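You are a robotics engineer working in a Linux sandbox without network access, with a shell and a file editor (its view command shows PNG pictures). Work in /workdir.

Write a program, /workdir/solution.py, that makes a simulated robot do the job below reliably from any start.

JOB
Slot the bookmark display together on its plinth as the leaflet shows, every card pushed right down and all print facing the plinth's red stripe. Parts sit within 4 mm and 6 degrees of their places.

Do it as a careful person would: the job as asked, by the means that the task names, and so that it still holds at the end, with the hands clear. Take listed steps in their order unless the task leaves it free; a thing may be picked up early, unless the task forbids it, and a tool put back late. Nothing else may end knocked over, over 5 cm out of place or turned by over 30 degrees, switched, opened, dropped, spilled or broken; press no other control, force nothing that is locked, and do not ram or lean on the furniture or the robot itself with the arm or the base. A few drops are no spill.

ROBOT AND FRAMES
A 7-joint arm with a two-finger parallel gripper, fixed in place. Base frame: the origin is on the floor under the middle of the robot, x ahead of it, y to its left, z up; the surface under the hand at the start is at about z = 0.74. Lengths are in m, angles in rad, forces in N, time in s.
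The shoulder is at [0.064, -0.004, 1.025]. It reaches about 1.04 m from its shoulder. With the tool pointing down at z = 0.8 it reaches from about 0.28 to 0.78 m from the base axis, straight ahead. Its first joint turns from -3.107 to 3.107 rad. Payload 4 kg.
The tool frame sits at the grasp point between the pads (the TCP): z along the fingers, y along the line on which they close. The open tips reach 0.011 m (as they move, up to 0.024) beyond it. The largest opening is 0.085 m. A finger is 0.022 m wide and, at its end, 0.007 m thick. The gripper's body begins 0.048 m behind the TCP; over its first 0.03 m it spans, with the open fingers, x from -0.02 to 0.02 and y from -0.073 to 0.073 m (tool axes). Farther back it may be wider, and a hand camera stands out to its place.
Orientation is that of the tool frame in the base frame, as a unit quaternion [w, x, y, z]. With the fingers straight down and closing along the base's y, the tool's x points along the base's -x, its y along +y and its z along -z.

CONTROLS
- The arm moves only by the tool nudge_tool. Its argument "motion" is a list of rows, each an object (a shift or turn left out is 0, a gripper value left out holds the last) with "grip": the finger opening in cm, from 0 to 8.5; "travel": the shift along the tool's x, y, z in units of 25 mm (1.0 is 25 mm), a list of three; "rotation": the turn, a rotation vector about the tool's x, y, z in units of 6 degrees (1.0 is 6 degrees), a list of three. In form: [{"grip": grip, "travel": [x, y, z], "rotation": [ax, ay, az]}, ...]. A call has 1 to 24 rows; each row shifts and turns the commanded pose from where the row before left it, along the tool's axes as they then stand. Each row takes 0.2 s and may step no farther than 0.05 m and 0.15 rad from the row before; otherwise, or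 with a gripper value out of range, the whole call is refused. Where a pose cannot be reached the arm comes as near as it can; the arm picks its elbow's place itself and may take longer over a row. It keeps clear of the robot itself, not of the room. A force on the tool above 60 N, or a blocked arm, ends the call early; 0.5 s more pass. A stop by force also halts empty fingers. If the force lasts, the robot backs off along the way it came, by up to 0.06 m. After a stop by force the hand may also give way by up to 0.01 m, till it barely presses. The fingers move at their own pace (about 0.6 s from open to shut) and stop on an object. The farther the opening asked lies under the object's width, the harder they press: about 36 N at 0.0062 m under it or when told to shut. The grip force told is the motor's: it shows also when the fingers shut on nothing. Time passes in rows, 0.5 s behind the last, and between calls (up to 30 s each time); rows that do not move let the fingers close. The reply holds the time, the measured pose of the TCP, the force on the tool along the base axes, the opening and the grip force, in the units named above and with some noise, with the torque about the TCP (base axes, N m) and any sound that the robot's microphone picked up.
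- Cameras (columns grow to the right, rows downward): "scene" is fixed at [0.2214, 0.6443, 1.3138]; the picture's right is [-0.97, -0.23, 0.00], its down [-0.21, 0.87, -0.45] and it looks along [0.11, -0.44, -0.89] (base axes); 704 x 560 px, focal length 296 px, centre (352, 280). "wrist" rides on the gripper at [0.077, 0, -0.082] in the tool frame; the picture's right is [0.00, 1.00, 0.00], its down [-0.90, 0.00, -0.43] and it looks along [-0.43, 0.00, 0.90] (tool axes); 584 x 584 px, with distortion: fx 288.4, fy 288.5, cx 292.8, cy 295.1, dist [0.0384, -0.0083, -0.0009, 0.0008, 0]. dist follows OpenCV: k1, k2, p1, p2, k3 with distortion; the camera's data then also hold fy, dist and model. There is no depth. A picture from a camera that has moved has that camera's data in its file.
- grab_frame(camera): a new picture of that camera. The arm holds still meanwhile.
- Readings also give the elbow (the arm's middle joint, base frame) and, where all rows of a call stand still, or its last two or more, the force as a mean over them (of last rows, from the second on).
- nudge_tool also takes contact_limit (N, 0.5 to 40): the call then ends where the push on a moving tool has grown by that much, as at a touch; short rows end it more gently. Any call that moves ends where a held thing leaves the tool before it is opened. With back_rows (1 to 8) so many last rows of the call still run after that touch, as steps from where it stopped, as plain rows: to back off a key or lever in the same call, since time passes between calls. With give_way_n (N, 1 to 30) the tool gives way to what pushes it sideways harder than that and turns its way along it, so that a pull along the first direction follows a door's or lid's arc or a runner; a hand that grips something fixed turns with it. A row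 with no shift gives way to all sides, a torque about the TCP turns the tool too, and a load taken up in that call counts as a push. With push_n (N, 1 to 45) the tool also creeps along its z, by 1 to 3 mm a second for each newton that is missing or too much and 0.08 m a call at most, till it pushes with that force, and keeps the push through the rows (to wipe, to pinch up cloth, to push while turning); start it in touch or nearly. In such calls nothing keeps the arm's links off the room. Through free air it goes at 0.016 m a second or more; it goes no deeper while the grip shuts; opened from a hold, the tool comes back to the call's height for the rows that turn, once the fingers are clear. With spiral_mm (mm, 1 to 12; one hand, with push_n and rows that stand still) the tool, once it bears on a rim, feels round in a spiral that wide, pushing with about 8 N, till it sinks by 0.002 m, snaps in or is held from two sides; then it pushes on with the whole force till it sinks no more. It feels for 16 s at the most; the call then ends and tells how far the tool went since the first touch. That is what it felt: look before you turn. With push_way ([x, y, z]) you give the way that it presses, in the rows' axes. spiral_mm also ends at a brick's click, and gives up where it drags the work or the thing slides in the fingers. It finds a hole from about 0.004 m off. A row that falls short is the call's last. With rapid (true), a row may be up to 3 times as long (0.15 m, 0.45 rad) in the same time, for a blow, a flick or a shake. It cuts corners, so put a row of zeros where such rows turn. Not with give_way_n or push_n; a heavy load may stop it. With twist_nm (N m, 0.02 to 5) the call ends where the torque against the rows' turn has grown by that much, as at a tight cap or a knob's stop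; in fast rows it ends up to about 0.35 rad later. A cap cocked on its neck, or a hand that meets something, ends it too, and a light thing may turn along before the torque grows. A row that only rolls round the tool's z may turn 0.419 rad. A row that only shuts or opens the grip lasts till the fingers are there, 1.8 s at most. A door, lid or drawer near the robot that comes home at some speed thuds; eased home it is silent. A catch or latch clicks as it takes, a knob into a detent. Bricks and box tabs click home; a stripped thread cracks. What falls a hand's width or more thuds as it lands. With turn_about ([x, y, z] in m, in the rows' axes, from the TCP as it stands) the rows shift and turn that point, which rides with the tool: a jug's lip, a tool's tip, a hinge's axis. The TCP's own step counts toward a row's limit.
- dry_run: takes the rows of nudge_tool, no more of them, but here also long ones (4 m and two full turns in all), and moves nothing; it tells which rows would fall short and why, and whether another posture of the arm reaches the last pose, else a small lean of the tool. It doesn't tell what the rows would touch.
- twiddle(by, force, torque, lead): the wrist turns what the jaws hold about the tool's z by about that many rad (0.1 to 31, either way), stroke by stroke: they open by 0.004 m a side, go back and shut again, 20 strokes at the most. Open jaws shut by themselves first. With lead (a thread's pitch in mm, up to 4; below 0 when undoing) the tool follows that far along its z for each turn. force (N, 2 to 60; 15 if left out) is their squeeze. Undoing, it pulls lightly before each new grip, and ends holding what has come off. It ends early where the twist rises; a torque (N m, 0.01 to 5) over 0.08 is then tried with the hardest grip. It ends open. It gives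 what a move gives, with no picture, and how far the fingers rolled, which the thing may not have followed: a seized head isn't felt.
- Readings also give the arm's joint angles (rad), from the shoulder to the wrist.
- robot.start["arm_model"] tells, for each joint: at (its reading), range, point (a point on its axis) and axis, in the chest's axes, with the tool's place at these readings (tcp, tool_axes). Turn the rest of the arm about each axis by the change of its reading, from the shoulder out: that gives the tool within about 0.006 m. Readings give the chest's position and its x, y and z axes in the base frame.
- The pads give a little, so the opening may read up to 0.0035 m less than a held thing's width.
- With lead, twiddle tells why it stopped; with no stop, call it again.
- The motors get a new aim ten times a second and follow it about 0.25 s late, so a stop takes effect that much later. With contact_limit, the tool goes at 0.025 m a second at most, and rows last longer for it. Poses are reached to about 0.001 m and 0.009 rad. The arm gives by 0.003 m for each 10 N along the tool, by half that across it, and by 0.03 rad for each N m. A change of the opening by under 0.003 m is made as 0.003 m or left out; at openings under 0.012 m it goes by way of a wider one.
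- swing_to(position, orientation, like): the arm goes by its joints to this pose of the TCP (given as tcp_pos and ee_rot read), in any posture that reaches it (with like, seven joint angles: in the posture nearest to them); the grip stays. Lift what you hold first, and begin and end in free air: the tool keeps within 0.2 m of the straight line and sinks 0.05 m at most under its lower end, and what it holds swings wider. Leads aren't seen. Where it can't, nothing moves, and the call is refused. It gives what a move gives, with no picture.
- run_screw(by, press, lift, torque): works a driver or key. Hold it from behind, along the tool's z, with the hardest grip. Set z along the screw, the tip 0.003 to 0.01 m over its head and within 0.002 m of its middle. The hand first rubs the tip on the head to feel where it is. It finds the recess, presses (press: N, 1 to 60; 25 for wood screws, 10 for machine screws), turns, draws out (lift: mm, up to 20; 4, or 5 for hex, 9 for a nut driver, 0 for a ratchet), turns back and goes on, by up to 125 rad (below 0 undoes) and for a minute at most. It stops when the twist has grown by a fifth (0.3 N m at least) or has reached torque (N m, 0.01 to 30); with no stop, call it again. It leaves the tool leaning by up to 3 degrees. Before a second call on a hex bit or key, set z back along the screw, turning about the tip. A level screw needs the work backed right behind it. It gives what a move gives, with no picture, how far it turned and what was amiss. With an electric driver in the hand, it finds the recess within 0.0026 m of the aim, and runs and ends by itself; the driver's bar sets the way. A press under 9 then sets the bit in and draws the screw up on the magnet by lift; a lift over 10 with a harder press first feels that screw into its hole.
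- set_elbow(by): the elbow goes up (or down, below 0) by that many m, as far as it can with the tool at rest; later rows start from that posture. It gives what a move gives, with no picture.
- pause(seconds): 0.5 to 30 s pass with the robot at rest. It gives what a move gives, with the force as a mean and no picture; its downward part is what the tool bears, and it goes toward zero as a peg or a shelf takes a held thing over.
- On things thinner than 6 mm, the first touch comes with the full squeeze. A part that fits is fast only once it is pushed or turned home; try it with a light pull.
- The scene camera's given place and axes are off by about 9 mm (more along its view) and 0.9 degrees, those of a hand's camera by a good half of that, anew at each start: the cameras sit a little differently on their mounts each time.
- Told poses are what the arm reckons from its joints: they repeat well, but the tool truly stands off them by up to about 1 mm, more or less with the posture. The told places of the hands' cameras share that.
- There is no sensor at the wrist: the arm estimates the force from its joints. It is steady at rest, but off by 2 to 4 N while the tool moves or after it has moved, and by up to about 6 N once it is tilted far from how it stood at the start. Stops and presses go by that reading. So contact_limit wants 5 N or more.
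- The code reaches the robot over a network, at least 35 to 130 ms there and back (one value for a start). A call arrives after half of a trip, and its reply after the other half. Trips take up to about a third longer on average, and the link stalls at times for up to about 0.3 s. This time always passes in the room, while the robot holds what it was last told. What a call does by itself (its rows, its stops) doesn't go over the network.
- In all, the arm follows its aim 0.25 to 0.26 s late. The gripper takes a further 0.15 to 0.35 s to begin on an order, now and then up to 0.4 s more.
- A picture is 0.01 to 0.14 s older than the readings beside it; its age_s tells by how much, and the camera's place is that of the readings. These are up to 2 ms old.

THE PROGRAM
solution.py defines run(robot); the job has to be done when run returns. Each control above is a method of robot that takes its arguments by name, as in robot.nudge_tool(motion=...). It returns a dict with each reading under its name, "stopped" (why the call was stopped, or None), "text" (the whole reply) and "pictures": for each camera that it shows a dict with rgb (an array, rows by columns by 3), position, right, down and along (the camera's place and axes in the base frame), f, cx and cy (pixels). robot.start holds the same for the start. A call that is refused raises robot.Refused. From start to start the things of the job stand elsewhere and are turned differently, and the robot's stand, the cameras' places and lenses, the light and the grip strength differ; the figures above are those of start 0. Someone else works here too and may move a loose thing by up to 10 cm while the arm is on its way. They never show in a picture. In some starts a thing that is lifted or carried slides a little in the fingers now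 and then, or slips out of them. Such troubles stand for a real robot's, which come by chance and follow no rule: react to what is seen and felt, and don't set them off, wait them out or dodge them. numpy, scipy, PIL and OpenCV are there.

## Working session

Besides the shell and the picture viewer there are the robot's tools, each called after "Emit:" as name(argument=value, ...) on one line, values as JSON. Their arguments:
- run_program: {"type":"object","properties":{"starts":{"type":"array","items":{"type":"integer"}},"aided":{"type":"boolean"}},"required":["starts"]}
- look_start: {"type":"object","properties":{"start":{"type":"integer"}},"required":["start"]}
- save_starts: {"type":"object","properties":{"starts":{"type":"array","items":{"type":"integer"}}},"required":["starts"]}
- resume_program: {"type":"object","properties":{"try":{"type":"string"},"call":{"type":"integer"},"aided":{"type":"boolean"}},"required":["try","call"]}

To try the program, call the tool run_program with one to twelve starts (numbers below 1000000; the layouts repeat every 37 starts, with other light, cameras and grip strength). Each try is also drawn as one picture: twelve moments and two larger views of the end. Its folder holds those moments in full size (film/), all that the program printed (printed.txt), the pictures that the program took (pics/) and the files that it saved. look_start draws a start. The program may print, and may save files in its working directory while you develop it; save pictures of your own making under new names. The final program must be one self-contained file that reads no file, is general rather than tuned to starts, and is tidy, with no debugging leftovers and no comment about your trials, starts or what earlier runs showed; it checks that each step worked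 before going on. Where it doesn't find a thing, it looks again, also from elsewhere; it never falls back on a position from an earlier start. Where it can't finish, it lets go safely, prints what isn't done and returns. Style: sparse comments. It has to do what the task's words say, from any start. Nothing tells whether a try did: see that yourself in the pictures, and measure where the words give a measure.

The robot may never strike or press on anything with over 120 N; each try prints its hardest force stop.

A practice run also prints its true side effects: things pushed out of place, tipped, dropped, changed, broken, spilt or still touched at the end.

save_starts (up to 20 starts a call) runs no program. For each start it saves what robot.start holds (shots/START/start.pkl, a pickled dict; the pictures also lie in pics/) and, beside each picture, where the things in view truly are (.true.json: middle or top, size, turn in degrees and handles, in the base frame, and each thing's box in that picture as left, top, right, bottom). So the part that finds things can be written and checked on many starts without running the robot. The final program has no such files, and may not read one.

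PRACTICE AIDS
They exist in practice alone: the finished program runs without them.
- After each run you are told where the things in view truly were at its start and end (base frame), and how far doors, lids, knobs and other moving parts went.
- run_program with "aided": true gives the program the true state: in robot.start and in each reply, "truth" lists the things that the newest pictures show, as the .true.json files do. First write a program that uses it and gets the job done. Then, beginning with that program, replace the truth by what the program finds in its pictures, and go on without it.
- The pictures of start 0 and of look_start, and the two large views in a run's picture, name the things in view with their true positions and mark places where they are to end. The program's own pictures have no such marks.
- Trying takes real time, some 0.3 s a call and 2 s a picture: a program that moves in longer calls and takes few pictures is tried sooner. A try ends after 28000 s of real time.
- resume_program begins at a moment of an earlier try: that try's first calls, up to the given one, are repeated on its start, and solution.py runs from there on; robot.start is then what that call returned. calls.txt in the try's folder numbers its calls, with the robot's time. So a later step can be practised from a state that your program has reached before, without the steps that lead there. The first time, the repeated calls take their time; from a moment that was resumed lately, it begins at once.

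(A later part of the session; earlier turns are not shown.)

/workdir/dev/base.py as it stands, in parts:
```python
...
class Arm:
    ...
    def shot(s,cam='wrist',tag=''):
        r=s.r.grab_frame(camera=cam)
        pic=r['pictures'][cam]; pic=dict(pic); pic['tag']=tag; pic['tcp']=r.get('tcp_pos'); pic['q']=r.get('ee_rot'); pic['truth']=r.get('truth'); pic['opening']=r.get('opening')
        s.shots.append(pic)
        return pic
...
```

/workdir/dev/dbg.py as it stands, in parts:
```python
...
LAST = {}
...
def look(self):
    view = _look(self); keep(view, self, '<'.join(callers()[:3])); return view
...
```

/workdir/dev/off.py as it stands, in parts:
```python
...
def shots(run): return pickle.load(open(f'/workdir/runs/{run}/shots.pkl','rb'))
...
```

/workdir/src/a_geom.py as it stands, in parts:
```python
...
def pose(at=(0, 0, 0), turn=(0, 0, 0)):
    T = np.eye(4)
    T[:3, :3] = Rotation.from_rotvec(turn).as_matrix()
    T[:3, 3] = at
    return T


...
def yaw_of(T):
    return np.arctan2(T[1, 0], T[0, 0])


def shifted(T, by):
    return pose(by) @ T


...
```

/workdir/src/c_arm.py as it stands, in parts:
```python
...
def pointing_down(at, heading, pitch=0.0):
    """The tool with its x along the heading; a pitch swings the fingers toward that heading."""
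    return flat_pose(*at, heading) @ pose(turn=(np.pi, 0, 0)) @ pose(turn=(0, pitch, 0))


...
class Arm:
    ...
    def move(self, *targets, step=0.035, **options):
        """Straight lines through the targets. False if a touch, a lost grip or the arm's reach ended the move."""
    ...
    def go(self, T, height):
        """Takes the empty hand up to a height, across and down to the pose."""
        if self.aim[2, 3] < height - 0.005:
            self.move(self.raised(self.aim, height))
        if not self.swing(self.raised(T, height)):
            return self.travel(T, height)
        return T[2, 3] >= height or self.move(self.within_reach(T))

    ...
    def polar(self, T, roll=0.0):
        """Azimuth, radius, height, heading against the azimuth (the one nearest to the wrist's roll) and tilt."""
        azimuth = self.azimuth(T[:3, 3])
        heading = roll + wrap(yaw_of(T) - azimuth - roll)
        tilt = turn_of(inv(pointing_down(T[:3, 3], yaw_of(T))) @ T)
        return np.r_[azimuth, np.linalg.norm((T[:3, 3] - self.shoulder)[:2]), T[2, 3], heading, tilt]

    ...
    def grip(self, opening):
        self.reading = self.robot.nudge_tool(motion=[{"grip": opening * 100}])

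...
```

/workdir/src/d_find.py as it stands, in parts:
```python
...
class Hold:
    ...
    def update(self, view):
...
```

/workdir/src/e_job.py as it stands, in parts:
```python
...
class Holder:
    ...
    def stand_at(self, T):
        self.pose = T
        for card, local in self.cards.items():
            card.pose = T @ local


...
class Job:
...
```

Emit:
run_program(starts=[24,25,26,28,29,30,31,32,33,35,36,19], aided=true)

```text
start 24: the program ran to its end; ended at 340 s after 195 calls; force stops 0; side effects: none; picture: runs/026_start24/film.png
truly, at the start (base frame, m): display plinth middle [0.389, 0.327, 0.746], turned -144.0 degrees; yellow tier card middle [0.481, 0.12, 0.781], turned -72.0 degrees; orange tier card middle [0.527, 0.135, 0.793], turned -72.0 degrees; red tier card middle [0.572, 0.15, 0.804], turned -72.0 degrees; header card middle [0.618, 0.164, 0.818], turned -72.0 degrees; side card middle [0.26, 0.382, 0.809], turned -44.0 degrees; side card middle [0.181, 0.459, 0.809], turned -44.0 degrees; divider card middle [0.213, 0.413, 0.813], turned -44.0 degrees; grooved card holder middle [0.549, 0.142, 0.753], turned -72.0 degrees
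truly, at the end (base frame, m): display plinth middle [0.39, 0.327, 0.746], turned -145.0 degrees; yellow tier card middle [0.362, 0.366, 0.787], turned -146.0 degrees; orange tier card middle [0.385, 0.334, 0.799], turned -145.0 degrees; red tier card middle [0.407, 0.303, 0.81], turned -145.0 degrees; header card middle [0.418, 0.287, 0.88], turned -146.0 degrees; side card middle [0.339, 0.292, 0.804], turned -145.0 degrees; side card middle [0.441, 0.362, 0.804], turned -145.0 degrees; divider card middle [0.384, 0.335, 0.819], turned -145.0 degrees; grooved card holder middle [0.222, 0.419, 0.753], turned 44.0 degrees; bookmark display leaflet middle [0.628, 0.518, 0.873], turned -58.0 degrees; grooved card holder middle [0.55, 0.142, 0.753], turned -73.0 degrees
  feel side card 2
t 340.1 calls 195

start 25: the program ran to its end; ended at 276 s after 152 calls; force stops 0; side effects: none; picture: runs/026_start25/film.png
truly, at the start (base frame, m): display plinth middle [0.447, 0.286, 0.746], turned 34.0 degrees; yellow tier card middle [0.519, 0.115, 0.781], turned -75.0 degrees; orange tier card middle [0.566, 0.127, 0.793], turned -75.0 degrees; red tier card middle [0.612, 0.139, 0.804], turned -75.0 degrees; header card middle [0.659, 0.152, 0.818], turned -75.0 degrees; side card middle [0.337, 0.5, 0.809], turned -15.0 degrees; side card middle [0.231, 0.529, 0.809], turned -15.0 degrees; divider card middle [0.281, 0.505, 0.813], turned -15.0 degrees; grooved card holder middle [0.589, 0.133, 0.753], turned -75.0 degrees
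truly, at the end (base frame, m): display plinth middle [0.446, 0.286, 0.746], turned 35.0 degrees; yellow tier card middle [0.474, 0.247, 0.787], turned 34.0 degrees; orange tier card middle [0.452, 0.279, 0.799], turned 34.0 degrees; red tier card middle [0.556, 0.117, 0.768], turned -76.0 degrees; header card middle [0.659, 0.152, 0.818], turned -75.0 degrees; side card middle [0.498, 0.322, 0.804], turned 35.0 degrees; side card middle [0.396, 0.252, 0.804], turned 35.0 degrees; divider card middle [0.282, 0.505, 0.813], turned -15.0 degrees; grooved card holder middle [0.589, 0.133, 0.753], turned -75.0 degrees; bookmark display leaflet middle [0.516, 0.589, 0.873], turned -43.0 degrees
DROP red tier ['carry', 'place'] t 237.0 [0.6123, 0.1399, 1.0215] call 132
Not done: lost red tier
t 275.7 calls 152

start 26: the program ran to its end; ended at 299 s after 192 calls; force stops 0; side effects: none; picture: runs/026_start26/film.png
truly, at the start (base frame, m): display plinth middle [0.413, 0.369, 0.746], turned -41.0 degrees; yellow tier card middle [0.587, 0.187, 0.781], turned -41.0 degrees; orange tier card middle [0.618, 0.223, 0.793], turned -41.0 degrees; red tier card middle [0.65, 0.26, 0.804], turned -41.0 degrees; header card middle [0.681, 0.296, 0.818], turned -41.0 degrees; side card middle [0.351, 0.559, 0.809], turned -43.0 degrees; side card middle [0.271, 0.635, 0.809], turned -43.0 degrees; divider card middle [0.304, 0.59, 0.813], turned -43.0 degrees; grooved card holder middle [0.634, 0.241, 0.753], turned -41.0 degrees
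truly, at the end (base frame, m): display plinth middle [0.414, 0.37, 0.746], turned -41.0 degrees; yellow tier card middle [0.383, 0.334, 0.787], turned -41.0 degrees; orange tier card middle [0.409, 0.363, 0.799], turned -41.0 degrees; red tier card middle [0.433, 0.393, 0.81], turned -41.0 degrees; header card middle [0.446, 0.408, 0.88], turned -41.0 degrees; side card middle [0.462, 0.33, 0.804], turned -41.0 degrees; side card middle [0.367, 0.41, 0.804], turned -41.0 degrees; divider card middle [0.408, 0.363, 0.819], turned -40.0 degrees; grooved card holder middle [0.31, 0.597, 0.753], turned 47.0 degrees; bookmark display leaflet middle [0.593, 0.613, 0.873], turned -45.0 degrees; grooved card holder middle [0.635, 0.243, 0.753], turned -41.0 degrees
t 299.2 calls 192

start 28: the program ran to its end; ended at 310 s after 207 calls; force stops 0; side effects: none; picture: runs/026_start28/film.png
truly, at the start (base frame, m): display plinth middle [0.332, 0.386, 0.746], turned -33.0 degrees; yellow tier card middle [0.454, 0.165, 0.781], turned -53.0 degrees; orange tier card middle [0.492, 0.195, 0.793], turned -53.0 degrees; red tier card middle [0.531, 0.224, 0.804], turned -53.0 degrees; header card middle [0.569, 0.253, 0.818], turned -53.0 degrees; side card middle [0.242, 0.555, 0.809], turned -52.0 degrees; side card middle [0.175, 0.642, 0.809], turned -52.0 degrees; divider card middle [0.2, 0.592, 0.813], turned -52.0 degrees; grooved card holder middle [0.208, 0.598, 0.753], turned 38.0 degrees
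truly, at the end (base frame, m): display plinth middle [0.332, 0.384, 0.746], turned -32.0 degrees; yellow tier card middle [0.307, 0.343, 0.787], turned -31.0 degrees; orange tier card middle [0.327, 0.376, 0.799], turned -31.0 degrees; red tier card middle [0.347, 0.409, 0.81], turned -31.0 degrees; header card middle [0.358, 0.425, 0.88], turned -31.0 degrees; side card middle [0.385, 0.351, 0.804], turned -32.0 degrees; side card middle [0.279, 0.416, 0.804], turned -32.0 degrees; divider card middle [0.327, 0.375, 0.819], turned -31.0 degrees; grooved card holder middle [0.209, 0.597, 0.753], turned 38.0 degrees; grooved card holder middle [0.51, 0.208, 0.753], turned -52.0 degrees
  no lift orange tier call 110
t 309.9 calls 207

start 29: the program ran to its end; ended at 386 s after 203 calls; force stops 0; side effects: none; picture: runs/026_start29/film.png
truly, at the start (base frame, m): display plinth middle [0.455, 0.438, 0.746], turned 162.0 degrees; yellow tier card middle [0.559, 0.214, 0.781], turned -73.0 degrees; orange tier card middle [0.605, 0.228, 0.793], turned -73.0 degrees; red tier card middle [0.651, 0.242, 0.804], turned -73.0 degrees; header card middle [0.697, 0.256, 0.818], turned -73.0 degrees; side card middle [0.278, 0.495, 0.809], turned -55.0 degrees; side card middle [0.214, 0.585, 0.809], turned -55.0 degrees; divider card middle [0.238, 0.534, 0.813], turned -55.0 degrees; grooved card holder middle [0.246, 0.54, 0.753], turned 35.0 degrees; bookmark display leaflet middle [0.649, 0.573, 0.873], turned -46.0 degrees; grooved card holder middle [0.628, 0.235, 0.753], turned -73.0 degrees
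truly, at the end (base frame, m): display plinth middle [0.456, 0.439, 0.746], turned 164.0 degrees; yellow tier card middle [0.469, 0.485, 0.787], turned 164.0 degrees; orange tier card middle [0.458, 0.447, 0.799], turned 164.0 degrees; red tier card middle [0.448, 0.411, 0.81], turned 164.0 degrees; header card middle [0.443, 0.392, 0.88], turned 163.0 degrees; side card middle [0.397, 0.456, 0.804], turned 164.0 degrees; side card middle [0.516, 0.421, 0.804], turned 164.0 degrees; divider card middle [0.459, 0.448, 0.819], turned 164.0 degrees; bookmark display leaflet middle [0.649, 0.573, 0.873], turned -46.0 degrees; grooved card holder middle [0.246, 0.539, 0.753], turned 36.0 degrees; grooved card holder middle [0.627, 0.235, 0.753], turned -73.0 degrees
  feel header
t 385.6 calls 203

start 30: the program ran to its end; ended at 358 s after 196 calls; force stops 0; side effects: none; picture: runs/026_start30/film.png
truly, at the start (base frame, m): display plinth middle [0.436, 0.486, 0.746], turned -160.0 degrees; yellow tier card middle [0.504, 0.199, 0.781], turned -49.0 degrees; orange tier card middle [0.54, 0.231, 0.793], turned -49.0 degrees; red tier card middle [0.577, 0.262, 0.804], turned -49.0 degrees; header card middle [0.613, 0.294, 0.818], turned -49.0 degrees; side card middle [0.256, 0.528, 0.809], turned -58.0 degrees; side card middle [0.199, 0.622, 0.809], turned -58.0 degrees; divider card middle [0.219, 0.57, 0.813], turned -58.0 degrees; grooved card holder middle [0.558, 0.247, 0.753], turned -49.0 degrees
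truly, at the end (base frame, m): display plinth middle [0.437, 0.486, 0.746], turned -160.0 degrees; yellow tier card middle [0.421, 0.531, 0.787], turned -160.0 degrees; orange tier card middle [0.434, 0.494, 0.799], turned -160.0 degrees; red tier card middle [0.447, 0.458, 0.81], turned -160.0 degrees; header card middle [0.454, 0.44, 0.88], turned -160.0 degrees; side card middle [0.379, 0.465, 0.804], turned -160.0 degrees; side card middle [0.495, 0.507, 0.804], turned -160.0 degrees; divider card middle [0.434, 0.495, 0.819], turned -160.0 degrees; grooved card holder middle [0.228, 0.575, 0.753], turned 31.0 degrees; bookmark display leaflet middle [0.683, 0.637, 0.873], turned -51.0 degrees; grooved card holder middle [0.558, 0.247, 0.753], turned -49.0 degrees
t 357.5 calls 196

start 31: the program ran to its end; ended at 379 s after 200 calls; force stops 0; side effects: none; picture: runs/026_start31/film.png
truly, at the start (base frame, m): display plinth middle [0.375, 0.348, 0.746], turned 130.0 degrees; yellow tier card middle [0.453, 0.163, 0.781], turned -61.0 degrees; orange tier card middle [0.495, 0.187, 0.793], turned -61.0 degrees; red tier card middle [0.537, 0.21, 0.804], turned -61.0 degrees; header card middle [0.579, 0.233, 0.818], turned -61.0 degrees; side card middle [0.274, 0.517, 0.809], turned -31.0 degrees; side card middle [0.18, 0.574, 0.809], turned -31.0 degrees; divider card middle [0.222, 0.537, 0.813], turned -31.0 degrees; grooved card holder middle [0.516, 0.198, 0.753], turned -61.0 degrees
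truly, at the end (base frame, m): display plinth middle [0.375, 0.348, 0.746], turned 130.0 degrees; yellow tier card middle [0.411, 0.378, 0.787], turned 130.0 degrees; orange tier card middle [0.381, 0.353, 0.799], turned 130.0 degrees; red tier card middle [0.352, 0.329, 0.81], turned 130.0 degrees; header card middle [0.337, 0.316, 0.88], turned 130.0 degrees; side card middle [0.335, 0.395, 0.804], turned 130.0 degrees; side card middle [0.415, 0.3, 0.804], turned 130.0 degrees; divider card middle [0.382, 0.354, 0.819], turned 130.0 degrees; grooved card holder middle [0.515, 0.198, 0.753], turned -61.0 degrees; bookmark display leaflet middle [0.638, 0.509, 0.873], turned -35.0 degrees; grooved card holder middle [0.227, 0.545, 0.753], turned 59.0 degrees
t 379.3 calls 200

start 32: the program ran to its end; ended at 313 s after 192 calls; force stops 0; side effects: none; picture: runs/026_start32/film.png
truly, at the start (base frame, m): display plinth middle [0.372, 0.47, 0.746], turned -99.0 degrees; yellow tier card middle [0.482, 0.245, 0.781], turned -66.0 degrees; orange tier card middle [0.526, 0.264, 0.793], turned -66.0 degrees; red tier card middle [0.57, 0.284, 0.804], turned -66.0 degrees; header card middle [0.614, 0.303, 0.818], turned -66.0 degrees; side card middle [0.187, 0.534, 0.809], turned -59.0 degrees; side card middle [0.13, 0.629, 0.809], turned -59.0 degrees; divider card middle [0.15, 0.576, 0.813], turned -59.0 degrees; grooved card holder middle [0.548, 0.274, 0.753], turned -66.0 degrees; grooved card holder middle [0.158, 0.581, 0.753], turned 31.0 degrees; bookmark display leaflet middle [0.585, 0.623, 0.873], turned -38.0 degrees
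truly, at the end (base frame, m): display plinth middle [0.372, 0.472, 0.746], turned -99.0 degrees; yellow tier card middle [0.325, 0.48, 0.787], turned -99.0 degrees; orange tier card middle [0.363, 0.473, 0.799], turned -99.0 degrees; red tier card middle [0.401, 0.467, 0.81], turned -99.0 degrees; header card middle [0.421, 0.464, 0.88], turned -99.0 degrees; side card middle [0.362, 0.411, 0.804], turned -99.0 degrees; side card middle [0.383, 0.533, 0.804], turned -99.0 degrees; divider card middle [0.362, 0.473, 0.819], turned -99.0 degrees; grooved card holder middle [0.158, 0.581, 0.753], turned 31.0 degrees; bookmark display leaflet middle [0.585, 0.623, 0.873], turned -38.0 degrees; grooved card holder middle [0.549, 0.274, 0.753], turned -66.0 degrees
t 312.8 calls 192

start 33: the program ran to its end; ended at 333 s after 194 calls; force stops 0; side effects: none; picture: runs/026_start33/film.png
truly, at the start (base frame, m): display plinth middle [0.395, 0.381, 0.746], turned -31.0 degrees; yellow tier card middle [0.529, 0.188, 0.781], turned -36.0 degrees; orange tier card middle [0.557, 0.227, 0.793], turned -36.0 degrees; red tier card middle [0.585, 0.266, 0.804], turned -36.0 degrees; header card middle [0.613, 0.305, 0.818], turned -36.0 degrees; side card middle [0.227, 0.508, 0.809], turned -74.0 degrees; side card middle [0.197, 0.614, 0.809], turned -74.0 degrees; divider card middle [0.202, 0.559, 0.813], turned -74.0 degrees; grooved card holder middle [0.571, 0.246, 0.753], turned -36.0 degrees
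truly, at the end (base frame, m): display plinth middle [0.397, 0.38, 0.746], turned -29.0 degrees; yellow tier card middle [0.374, 0.337, 0.787], turned -29.0 degrees; orange tier card middle [0.392, 0.372, 0.799], turned -29.0 degrees; red tier card middle [0.411, 0.405, 0.81], turned -29.0 degrees; header card middle [0.421, 0.423, 0.88], turned -29.0 degrees; side card middle [0.451, 0.35, 0.804], turned -29.0 degrees; side card middle [0.343, 0.41, 0.804], turned -29.0 degrees; divider card middle [0.392, 0.371, 0.819], turned -29.0 degrees; grooved card holder middle [0.572, 0.247, 0.753], turned -35.0 degrees; grooved card holder middle [0.212, 0.561, 0.753], turned 17.0 degrees; bookmark display leaflet middle [0.621, 0.587, 0.873], turned -44.0 degrees
  feel side card 2
t 332.9 calls 194

start 35: the program ran to its end; ended at 412 s after 226 calls; force stops 0; side effects: none; picture: runs/026_start35/film.png
truly, at the start (base frame, m): display plinth middle [0.419, 0.408, 0.746], turned 165.0 degrees; yellow tier card middle [0.548, 0.149, 0.781], turned -36.0 degrees; orange tier card middle [0.577, 0.188, 0.793], turned -36.0 degrees; red tier card middle [0.605, 0.227, 0.804], turned -36.0 degrees; header card middle [0.633, 0.266, 0.818], turned -36.0 degrees; side card middle [0.245, 0.46, 0.809], turned -45.0 degrees; side card middle [0.166, 0.537, 0.809], turned -45.0 degrees; divider card middle [0.199, 0.491, 0.813], turned -45.0 degrees; grooved card holder middle [0.591, 0.207, 0.753], turned -36.0 degrees; bookmark display leaflet middle [0.687, 0.537, 0.873], turned -39.0 degrees; grooved card holder middle [0.206, 0.499, 0.753], turned 45.0 degrees
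truly, at the end (base frame, m): display plinth middle [0.419, 0.408, 0.746], turned 165.0 degrees; yellow tier card middle [0.431, 0.455, 0.787], turned 166.0 degrees; orange tier card middle [0.421, 0.417, 0.799], turned 166.0 degrees; red tier card middle [0.412, 0.381, 0.81], turned 166.0 degrees; header card middle [0.407, 0.361, 0.88], turned 166.0 degrees; side card middle [0.359, 0.424, 0.804], turned 165.0 degrees; side card middle [0.479, 0.393, 0.804], turned 165.0 degrees; divider card middle [0.421, 0.418, 0.819], turned 166.0 degrees; grooved card holder middle [0.206, 0.498, 0.753], turned 46.0 degrees; bookmark display leaflet middle [0.687, 0.537, 0.873], turned -39.0 degrees; grooved card holder middle [0.59, 0.207, 0.753], turned -36.0 degrees
  no lift side card 2 call 62
  no lift side card 2 call 76
t 411.5 calls 226

start 36: the program ran to its end; ended at 360 s after 192 calls; force stops 0; side effects: none; picture: runs/026_start36/film.png
truly, at the start (base frame, m): display plinth middle [0.328, 0.411, 0.746], turned -40.0 degrees; yellow tier card middle [0.421, 0.147, 0.781], turned -53.0 degrees; orange tier card middle [0.459, 0.176, 0.793], turned -53.0 degrees; red tier card middle [0.498, 0.205, 0.804], turned -53.0 degrees; header card middle [0.536, 0.234, 0.818], turned -53.0 degrees; side card middle [0.218, 0.541, 0.809], turned -26.0 degrees; side card middle [0.119, 0.589, 0.809], turned -26.0 degrees; divider card middle [0.164, 0.556, 0.813], turned -26.0 degrees; grooved card holder middle [0.169, 0.565, 0.753], turned 64.0 degrees
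truly, at the end (base frame, m): display plinth middle [0.328, 0.411, 0.746], turned -40.0 degrees; yellow tier card middle [0.298, 0.375, 0.787], turned -40.0 degrees; orange tier card middle [0.323, 0.405, 0.799], turned -40.0 degrees; red tier card middle [0.348, 0.434, 0.81], turned -40.0 degrees; header card middle [0.36, 0.449, 0.88], turned -40.0 degrees; side card middle [0.376, 0.372, 0.804], turned -40.0 degrees; side card middle [0.281, 0.451, 0.804], turned -40.0 degrees; divider card middle [0.323, 0.404, 0.819], turned -40.0 degrees; grooved card holder middle [0.479, 0.191, 0.753], turned -53.0 degrees; grooved card holder middle [0.169, 0.565, 0.753], turned 64.0 degrees; bookmark display leaflet middle [0.544, 0.676, 0.873], turned -63.0 degrees
t 360.2 calls 192

start 19: the program ran to its end; ended at 339 s after 195 calls; force stops 0; side effects: none; picture: runs/026_start19/film.png
truly, at the start (base frame, m): display plinth middle [0.293, 0.464, 0.746], turned -131.0 degrees; yellow tier card middle [0.469, 0.339, 0.781], turned -35.0 degrees; orange tier card middle [0.497, 0.378, 0.793], turned -35.0 degrees; red tier card middle [0.524, 0.418, 0.804], turned -35.0 degrees; header card middle [0.551, 0.457, 0.818], turned -35.0 degrees; side card middle [0.273, 0.655, 0.809], turned -51.0 degrees; side card middle [0.204, 0.741, 0.809], turned -51.0 degrees; divider card middle [0.23, 0.692, 0.813], turned -51.0 degrees
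truly, at the end (base frame, m): display plinth middle [0.293, 0.465, 0.746], turned -131.0 degrees; yellow tier card middle [0.257, 0.496, 0.787], turned -131.0 degrees; orange tier card middle [0.287, 0.47, 0.799], turned -131.0 degrees; red tier card middle [0.315, 0.445, 0.81], turned -131.0 degrees; header card middle [0.33, 0.433, 0.88], turned -131.0 degrees; side card middle [0.253, 0.418, 0.804], turned -131.0 degrees; side card middle [0.334, 0.512, 0.804], turned -131.0 degrees; divider card middle [0.286, 0.471, 0.819], turned -131.0 degrees; grooved card holder middle [0.238, 0.698, 0.753], turned 38.0 degrees; grooved card holder middle [0.51, 0.398, 0.753], turned -35.0 degrees; bookmark display leaflet middle [0.486, 0.793, 0.873], turned -33.0 degrees
t 338.9 calls 195
```

```bash
cd /workdir && cat > dev/xlib.py <<'E'

import pickle
def boot(robot, run, start, shot=-1):
    """A Job in the state of a stored shot."""
    first = pickle.load(open(f'/workdir/shots/{start % 37}/start.pkl', 'rb'))
    for key in ('arm_model', 'chest position'): robot.start.setdefault(key, first[key])
    if 'tcp_pos' not in robot.start: robot.start.update(robot.pause(seconds=0.5))
    job = Job(robot)
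    s = pickle.load(open(f'/workdir/runs/{run}/shots.pkl', 'rb'))
    s = [x for x in s[:shot + 1 if shot >= 0 else None] if x['tool'] is not None][-1]
    job.arm.mount, job.plinth = s['mount'], s['plinth']
    for h, T in zip(job.holders, s['holders']): h.stand_at(T)
    for c, (k, T, placed) in zip(job.cards, s['cards']):
        c.pose, c.placed = T, placed
        if placed:
            for h in job.holders: h.cards.pop(c, None)
    LAST['card'] = s['card']
    return job
def truth(job, kind):
    job.arm.look()
    ts = [t for t in LAST['truth'] if t['name'].startswith(kind)]
    print('   ', kind, [(t['centre'], t['yaw'], t.get('tilt')) for t in ts], 'tcp', job.arm.reading['tcp_pos'], 'F', job.arm.reading['wrist_force'])
    return ts[0] if ts else None
E
cat > /tmp/x1.py <<'E'
def _run(robot):
    job = boot(robot, '023_start0', 0, 33); arm = job.arm
    t = truth(job, 'yellow'); print(t)
    H = job.holders[1].pose
    c = np.array([0.557, 0.203, 0.756])
    arm.grip(0.05)
    top = pointing_down((*c[:2], 0.83), yaw_of(H) + np.pi / 2) @ pose((-0.012, 0, 0))
    print('heading', arm.polar(top)[3])
    arm.go(top, 0.98); truth(job, 'yellow')
    print(arm.move(shifted(top, (0, 0, -0.08)), contact_limit=6, step=0.006)); truth(job, 'yellow')
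    front = -H[:3, 1]
    print(arm.move(shifted(arm.aim, 0.03 * front), step=0.004, push_n=7), arm.reading['text'][-300:]); arm.aim = arm.tool; truth(job, 'yellow')
    print(arm.move(shifted(arm.aim, 0.03 * front), step=0.004, push_n=7)); arm.aim = arm.tool; truth(job, 'yellow')
    print(arm.move(arm.aim @ pose(turn=(0, 0, 0.5)), step=0.006, push_n=7)); arm.aim = arm.tool; truth(job, 'yellow')
    print(arm.move(arm.aim @ pose((0, 0.04, 0)), step=0.008, push_n=7)); arm.aim = arm.tool; truth(job, 'yellow')
    print(arm.move(arm.aim @ pose((0, -0.04, 0), turn=(0, 0, -0.5)), step=0.008, push_n=7)); arm.aim = arm.tool; truth(job, 'yellow')
    arm.move(shifted(arm.aim, (0, 0, 0.08))); truth(job, 'yellow')
    for c in job.cards: c.placed = True
E
./mk dev/xlib.py /tmp/x1.py
```

```text
(no output)
```

Emit:
resume_program(try="023_start0", call=95, aided=true)

```text
start 0: the program ran to its end; ended at 202 s after 20 calls; force stops 0; side effects: none; picture: runs/027_start0/film.png
truly, at the start (base frame, m): display plinth middle [0.407, 0.468, 0.746], turned 134.0 degrees; yellow tier card middle [0.576, 0.238, 0.781], turned -26.0 degrees; orange tier card middle [0.597, 0.282, 0.793], turned -26.0 degrees; red tier card middle [0.618, 0.325, 0.804], turned -26.0 degrees; header card middle [0.639, 0.368, 0.818], turned -26.0 degrees; side card middle [0.334, 0.633, 0.809], turned -13.0 degrees; side card middle [0.226, 0.658, 0.809], turned -13.0 degrees; divider card middle [0.278, 0.635, 0.813], turned -13.0 degrees; grooved card holder middle [0.608, 0.303, 0.753], turned -26.0 degrees; grooved card holder middle [0.28, 0.645, 0.753], turned 77.0 degrees; bookmark display leaflet middle [0.572, 0.691, 0.873], turned -41.0 degrees
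truly, at the end (base frame, m): display plinth middle [0.405, 0.468, 0.746], turned 134.0 degrees; yellow tier card middle [0.557, 0.201, 0.756], turned -26.0 degrees; orange tier card middle [0.597, 0.281, 0.793], turned -26.0 degrees; red tier card middle [0.618, 0.324, 0.804], turned -26.0 degrees; header card middle [0.639, 0.368, 0.818], turned -26.0 degrees; side card middle [0.362, 0.513, 0.804], turned 135.0 degrees; side card middle [0.448, 0.424, 0.804], turned 135.0 degrees; divider card middle [0.279, 0.635, 0.813], turned -12.0 degrees; grooved card holder middle [0.608, 0.303, 0.753], turned -26.0 degrees
    yellow [([0.557, 0.203, 0.756], -26.0, 114)] tcp [0.5758, 0.2383, 0.9583] F [0.3, 0.5, -0.5]
{'name': 'yellow tier card', 'centre': [0.557, 0.203, 0.756], 'size': [0.156, 0.004, 0.069], 'yaw': -26.0, 'tilt': 114, 'foot_top_z': [0.74, 0.772]}
heading 0.7536747495966583
    yellow [([0.557, 0.203, 0.756], -26.0, 114)] tcp [0.5514, 0.192, 0.8304] F [0.6, 0.4, 0.8]
False
    yellow [([0.557, 0.203, 0.756], -26.0, 114)] tcp [0.5518, 0.1921, 0.7786] F [-0.3, -1.2, 1.4]
True , -0.11]
opening: 0.0501
grasp_force: 0.1
joint angles: [0.305, 0.808, -0.038, 1.635, 0.044, 0.696, 0.761]
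elbow: [0.3519, 0.0861, 1.3162]
joints allow a turn about the tool's z of: [4.712, -3.142]
chest position: [0.0, -0.0001, 1.0248]
chest axes: [[1.0, 0.0, 0.0], [0.0, 1.0, 0.0], [0.0, 0.0, 1.0]]
    yellow [([0.558, 0.203, 0.756], -26.0, 114)] tcp [0.5385, 0.1651, 0.7654] F [-0.5, 0.0, -0.2]
True
    yellow [([0.557, 0.201, 0.756], -26.0, 113)] tcp [0.5282, 0.1413, 0.7609] F [1.9, 3.3, 6.4]
True
    yellow [([0.557, 0.201, 0.756], -26.0, 113)] tcp [0.5266, 0.1375, 0.7611] F [-1.4, -2.0, 6.7]
True
    yellow [([0.557, 0.201, 0.756], -26.0, 113)] tcp [0.5488, 0.1078, 0.7609] F [-0.9, 1.8, 6.9]
True
    yellow [([0.557, 0.201, 0.756], -26.0, 113)] tcp [0.5272, 0.1361, 0.7611] F [-0.4, -2.6, 7.7]
    yellow [([0.557, 0.201, 0.756], -26.0, 113)] tcp [0.5258, 0.1377, 0.8378] F [-0.1, -0.1, 0.3]
t 201.4 calls 20
```

```bash
cd /workdir && cat > /tmp/x1.py <<'E'
def _run(robot):
    job = boot(robot, '023_start0', 0, 33); arm = job.arm
    H = job.holders[1].pose
    c = np.array([0.557, 0.203, 0.756])
    arm.grip(0.05)
    top = pointing_down((*c[:2], 0.83), yaw_of(H) + np.pi / 2) @ pose((-0.012, 0, 0))
    arm.go(top, 0.98)
    arm.move(shifted(top, (0, 0, -0.08)), contact_limit=6, step=0.006)
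    def still(n=7):
        arm.reading = robot.nudge_tool(motion=[{}] * 6, push_n=n); arm.aim = arm.tool
    def slide(T, step=0.004):
        arm.move(T, step=step, push_n=7); arm.aim = arm.tool; truth(job, 'yellow')
    still(); truth(job, 'yellow')
    front = -H[:3, 1]
    slide(shifted(arm.aim, 0.015 * front), 0.002)
    slide(shifted(arm.aim, 0.015 * front), 0.002)
    still(); truth(job, 'yellow')
    slide(shifted(arm.aim, 0.03 * front))
    slide(arm.aim @ pose(turn=(0, 0, 0.5)), 0.006)
    slide(arm.aim @ pose((0, 0.04, 0)), 0.008)
    slide(arm.aim @ pose((0, -0.04, 0), turn=(0, 0, -0.5)), 0.008)
    arm.move(shifted(arm.aim, (0, 0, 0.08))); truth(job, 'yellow')
    for c in job.cards: c.placed = True
E
./mk dev/xlib.py /tmp/x1.py
```

```text
(no output)
```

Emit:
resume_program(try="023_start0", call=95, aided=true)

```text
start 0: the program ran to its end; ended at 208 s after 23 calls; force stops 0; side effects: none; picture: runs/028_start0/film.png
truly, at the start (base frame, m): display plinth middle [0.407, 0.468, 0.746], turned 134.0 degrees; yellow tier card middle [0.576, 0.238, 0.781], turned -26.0 degrees; orange tier card middle [0.597, 0.282, 0.793], turned -26.0 degrees; red tier card middle [0.618, 0.325, 0.804], turned -26.0 degrees; header card middle [0.639, 0.368, 0.818], turned -26.0 degrees; side card middle [0.334, 0.633, 0.809], turned -13.0 degrees; side card middle [0.226, 0.658, 0.809], turned -13.0 degrees; divider card middle [0.278, 0.635, 0.813], turned -13.0 degrees; grooved card holder middle [0.608, 0.303, 0.753], turned -26.0 degrees; grooved card holder middle [0.28, 0.645, 0.753], turned 77.0 degrees; bookmark display leaflet middle [0.572, 0.691, 0.873], turned -41.0 degrees
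truly, at the end (base frame, m): display plinth middle [0.405, 0.468, 0.746], turned 134.0 degrees; yellow tier card middle [0.556, 0.2, 0.755], turned -26.0 degrees; orange tier card middle [0.597, 0.281, 0.793], turned -26.0 degrees; red tier card middle [0.618, 0.324, 0.804], turned -26.0 degrees; header card middle [0.639, 0.368, 0.818], turned -26.0 degrees; side card middle [0.362, 0.513, 0.804], turned 135.0 degrees; side card middle [0.448, 0.424, 0.804], turned 135.0 degrees; divider card middle [0.279, 0.635, 0.813], turned -12.0 degrees; grooved card holder middle [0.608, 0.303, 0.753], turned -26.0 degrees
    yellow [([0.557, 0.203, 0.756], -26.0, 114)] tcp [0.5517, 0.1924, 0.7786] F [-1.3, -0.8, 6.4]
    yellow [([0.557, 0.203, 0.756], -26.0, 114)] tcp [0.5448, 0.1782, 0.7715] F [0.6, -0.2, 3.3]
    yellow [([0.557, 0.203, 0.756], -26.0, 114)] tcp [0.5388, 0.1648, 0.765] F [0.2, 1.4, 4.0]
    yellow [([0.557, 0.203, 0.756], -26.0, 114)] tcp [0.5389, 0.1648, 0.7649] F [-1.1, 0.9, 7.0]
    yellow [([0.556, 0.2, 0.755], -26.0, 113)] tcp [0.528, 0.1404, 0.7611] F [1.7, 4.2, 7.7]
    yellow [([0.556, 0.2, 0.755], -26.0, 113)] tcp [0.5262, 0.1368, 0.7612] F [-0.4, -0.6, 7.9]
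    yellow [([0.556, 0.2, 0.755], -26.0, 113)] tcp [0.5489, 0.1067, 0.7611] F [-2.2, 1.9, 7.8]
    yellow [([0.556, 0.2, 0.755], -26.0, 113)] tcp [0.5276, 0.1343, 0.7607] F [1.2, -3.5, 9.0]
    yellow [([0.556, 0.2, 0.755], -26.0, 113)] tcp [0.5265, 0.137, 0.8374] F [-0.1, 0.0, 0.7]
t 207.5 calls 23
```

```bash
cd /workdir && cat > /tmp/x1.py <<'E'
def _run(robot):
    zero = np.hypot(*(np.array(robot.start['tcp_pos'][:2]) - (0.5758, 0.2383))) < 0.01
    job = boot(robot, '023_start0', 0, 33) if zero else boot(robot, '026_start25', 25); arm = job.arm
    kind = 'yellow' if zero else 'red'
    H = job.holders[1].pose; front = -H[:3, 1]
    arm.grip(0.06)
    def still(n=7):
        arm.reading = robot.nudge_tool(motion=[{}] * 6, push_n=n); arm.aim = arm.tool
    def slide(T, step=0.004):
        arm.move(T, step=step, push_n=7); arm.aim = arm.tool; truth(job, kind)
    if zero:
        T = H @ pointing_down((0, -0.064, 0), -np.pi / 2); T[2, 3] = 0.767 + 0.021
        arm.move(shifted(arm.aim, (0, 0, 0.03)))
        arm.grip(0.06)
        arm.go(shifted(T, (0, 0, 0.02)), 0.98); print(arm.move(T, contact_limit=6))
        arm.move(shifted(T, 0.02 * front), step=0.004); truth(job, kind)
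        arm.move(shifted(T, 0.04 * front), step=0.004)
        arm.move(shifted(arm.aim, (0, 0, 0.03)))
    c = truth(job, kind)['centre']
    top = pointing_down((*c[:2], 0.83), yaw_of(H) - np.pi / 2)
    arm.go(top, 0.83 if zero else 0.98)
    arm.move(shifted(top, (0, 0, -0.08)), contact_limit=6, step=0.006)
    still(); truth(job, kind)
    slide(shifted(arm.aim, 0.015 * front), 0.002)
    slide(arm.aim @ pose(turn=(0, 0, 0.3)), 0.006)
    slide(arm.aim @ pose((0, 0.015, 0)), 0.008)
    arm.move(shifted(arm.aim, (0, 0, 0.08))); truth(job, kind)
    for c in job.cards: c.placed = True
E
./mk dev/xlib.py /tmp/x1.py
```

```text
(no output)
```

Emit:
resume_program(try="023_start0", call=95, aided=true)

```text
start 0: the program ran to its end; ended at 206 s after 24 calls; force stops 0; side effects: none; picture: runs/029_start0/film.png
truly, at the start (base frame, m): display plinth middle [0.407, 0.468, 0.746], turned 134.0 degrees; yellow tier card middle [0.576, 0.238, 0.781], turned -26.0 degrees; orange tier card middle [0.597, 0.282, 0.793], turned -26.0 degrees; red tier card middle [0.618, 0.325, 0.804], turned -26.0 degrees; header card middle [0.639, 0.368, 0.818], turned -26.0 degrees; side card middle [0.334, 0.633, 0.809], turned -13.0 degrees; side card middle [0.226, 0.658, 0.809], turned -13.0 degrees; divider card middle [0.278, 0.635, 0.813], turned -13.0 degrees; grooved card holder middle [0.608, 0.303, 0.753], turned -26.0 degrees; grooved card holder middle [0.28, 0.645, 0.753], turned 77.0 degrees; bookmark display leaflet middle [0.572, 0.691, 0.873], turned -41.0 degrees
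truly, at the end (base frame, m): display plinth middle [0.405, 0.468, 0.746], turned 134.0 degrees; yellow tier card middle [0.555, 0.198, 0.745], turned -26.0 degrees; orange tier card middle [0.598, 0.283, 0.793], turned -26.0 degrees; red tier card middle [0.619, 0.326, 0.804], turned -26.0 degrees; header card middle [0.64, 0.369, 0.818], turned -26.0 degrees; side card middle [0.362, 0.513, 0.804], turned 135.0 degrees; side card middle [0.448, 0.424, 0.804], turned 135.0 degrees; divider card middle [0.279, 0.635, 0.813], turned -12.0 degrees; grooved card holder middle [0.609, 0.305, 0.753], turned -26.0 degrees
True
    yellow [([0.554, 0.196, 0.745], -26.0, 96)] tcp [0.5729, 0.2282, 0.7878] F [-0.1, -0.1, 0.4]
    yellow [([0.554, 0.196, 0.745], -26.0, 96)] tcp [0.5641, 0.2107, 0.8185] F [0.5, 0.2, 0.7]
    yellow [([0.554, 0.196, 0.745], -26.0, 96)] tcp [0.5546, 0.1956, 0.7671] F [-1.6, -1.9, 6.8]
    yellow [([0.554, 0.196, 0.745], -26.0, 96)] tcp [0.5494, 0.1854, 0.766] F [1.2, 2.3, 5.8]
    yellow [([0.556, 0.197, 0.745], -26.0, 96)] tcp [0.5465, 0.1812, 0.7658] F [-3.5, -4.3, 8.9]
    yellow [([0.555, 0.198, 0.745], -26.0, 96)] tcp [0.5385, 0.1915, 0.7649] F [1.7, -3.7, 3.2]
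    yellow [([0.555, 0.198, 0.745], -26.0, 96)] tcp [0.536, 0.1929, 0.8436] F [0.2, 0.0, 0.1]
t 205.8 calls 24
```

Emit:
resume_program(try="026_start25", call=133, aided=true)

```text
start 25: the program ran to its end; ended at 257 s after 15 calls; force stops 0; side effects: none; picture: runs/030_start25/film.png
truly, at the start (base frame, m): display plinth middle [0.447, 0.286, 0.746], turned 34.0 degrees; yellow tier card middle [0.519, 0.115, 0.781], turned -75.0 degrees; orange tier card middle [0.566, 0.127, 0.793], turned -75.0 degrees; red tier card middle [0.612, 0.139, 0.804], turned -75.0 degrees; header card middle [0.659, 0.152, 0.818], turned -75.0 degrees; side card middle [0.337, 0.5, 0.809], turned -15.0 degrees; side card middle [0.231, 0.529, 0.809], turned -15.0 degrees; divider card middle [0.281, 0.505, 0.813], turned -15.0 degrees; grooved card holder middle [0.589, 0.133, 0.753], turned -75.0 degrees
truly, at the end (base frame, m): display plinth middle [0.446, 0.286, 0.746], turned 35.0 degrees; yellow tier card middle [0.474, 0.247, 0.787], turned 34.0 degrees; orange tier card middle [0.452, 0.279, 0.799], turned 34.0 degrees; red tier card middle [0.543, 0.124, 0.768], turned -76.0 degrees; header card middle [0.659, 0.152, 0.818], turned -75.0 degrees; side card middle [0.498, 0.322, 0.804], turned 35.0 degrees; side card middle [0.396, 0.252, 0.804], turned 35.0 degrees; divider card middle [0.282, 0.505, 0.813], turned -15.0 degrees; grooved card holder middle [0.589, 0.133, 0.753], turned -75.0 degrees
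    red [([0.556, 0.117, 0.768], -76.0, 90)] tcp [0.6123, 0.1396, 1.0214] F [0.8, 0.1, -0.6]
    red [([0.556, 0.117, 0.768], -76.0, 90)] tcp [0.556, 0.1173, 0.7887] F [-0.9, -0.6, 8.0]
    red [([0.544, 0.113, 0.768], -76.0, 90)] tcp [0.5438, 0.1133, 0.7888] F [3.6, 0.3, 6.9]
    red [([0.543, 0.113, 0.768], -76.0, 90)] tcp [0.5427, 0.1129, 0.7888] F [-0.9, -0.8, 7.2]
    red [([0.543, 0.124, 0.768], -76.0, 90)] tcp [0.543, 0.126, 0.7885] F [1.2, -3.5, 7.7]
    red [([0.543, 0.124, 0.768], -76.0, 90)] tcp [0.5419, 0.1278, 0.865] F [0.7, 0.1, 0.9]
t 256.4 calls 15
```

```bash
cd /workdir && cat > dev/inject.py <<'E'

# practice only: opens the fingers once, at a random point of one carry
_init0 = Job.__init__
def init_inject(self, robot):
    _init0(self, robot)
    rng = np.random.default_rng(int(np.asarray(robot.start['pictures']['scene']['rgb'], np.int64).sum()) + SALT)
    state = dict(card=self.cards[rng.choice(CHOICE)].name, rows=int(rng.integers(0, 3) if rng.random() < 0.45 else rng.integers(3, 24)))
    nudge = robot.nudge_tool
    def wrapped(**kw):
        names = []
        f = sys._getframe(1)
        while f: names.append(f.f_code.co_name); f = f.f_back
        if state['card'] == LAST.get('card') and state['rows'] is not None and 'travel' in names and 'carry' in names:
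            rows = kw['motion']
            if len(rows) < 24: state['rows'] = min(state['rows'], len(rows) - 1)
            if state['rows'] < len(rows):
                i, state['rows'] = state['rows'], None
                nudge(motion=rows[:i] + [dict(rows[i], grip=1.2)] + rows[i + 1:i + 4] + [{}] * 2)
                r = dict(nudge(motion=[{'grip': 0}]))
                r['stopped'] = 'the held thing left the tool'
                return r
            state['rows'] -= len(rows)
        return nudge(**kw)
    robot.nudge_tool = wrapped
Job.__init__ = init_inject
E
cat > /tmp/s.py <<'E'
SALT = 0; CHOICE = [0, 1, 2, 3, 4, 5, 6]
E
./mk dev/inject.py /tmp/s.py; python3 - <<'E'
import json,glob
for f in sorted(glob.glob('/workdir/shots/1/pics/*.true.json'))[:1]:
    d=json.load(open(f))
    for t in (d if isinstance(d,list) else d.get('things',d)):
        if 'leaflet' in t['name'] or 'holder' in t['name'] or 'plinth' in t['name']: print(t)
E
```

```text
{'name': 'display plinth', 'centre': [0.34, 0.463, 0.746], 'size': [0.17, 0.144, 0.012], 'yaw': -25.0, 'tilt': 0, 'foot_top_z': [0.74, 0.752], 'box': [293, 239, 396, 341]}
{'name': 'grooved card holder', 'centre': [0.486, 0.301, 0.753], 'size': [0.14, 0.184, 0.026], 'yaw': -50.0, 'tilt': 0, 'foot_top_z': [0.74, 0.766], 'box': [203, 272, 291, 374]}
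{'name': 'bookmark display leaflet', 'centre': [0.532, 0.61, 0.873], 'size': [0.42, 0.193, 0.265], 'yaw': -54.0, 'tilt': 0, 'foot_top_z': [0.74, 1.005], 'box': [235, 334, 548, 529]}
{'name': 'grooved card holder', 'centre': [0.136, 0.587, 0.753], 'size': [0.14, 0.15, 0.026], 'yaw': 42.0, 'tilt': 0, 'foot_top_z': [0.74, 0.766], 'box': [391, 186, 477, 268]}
```

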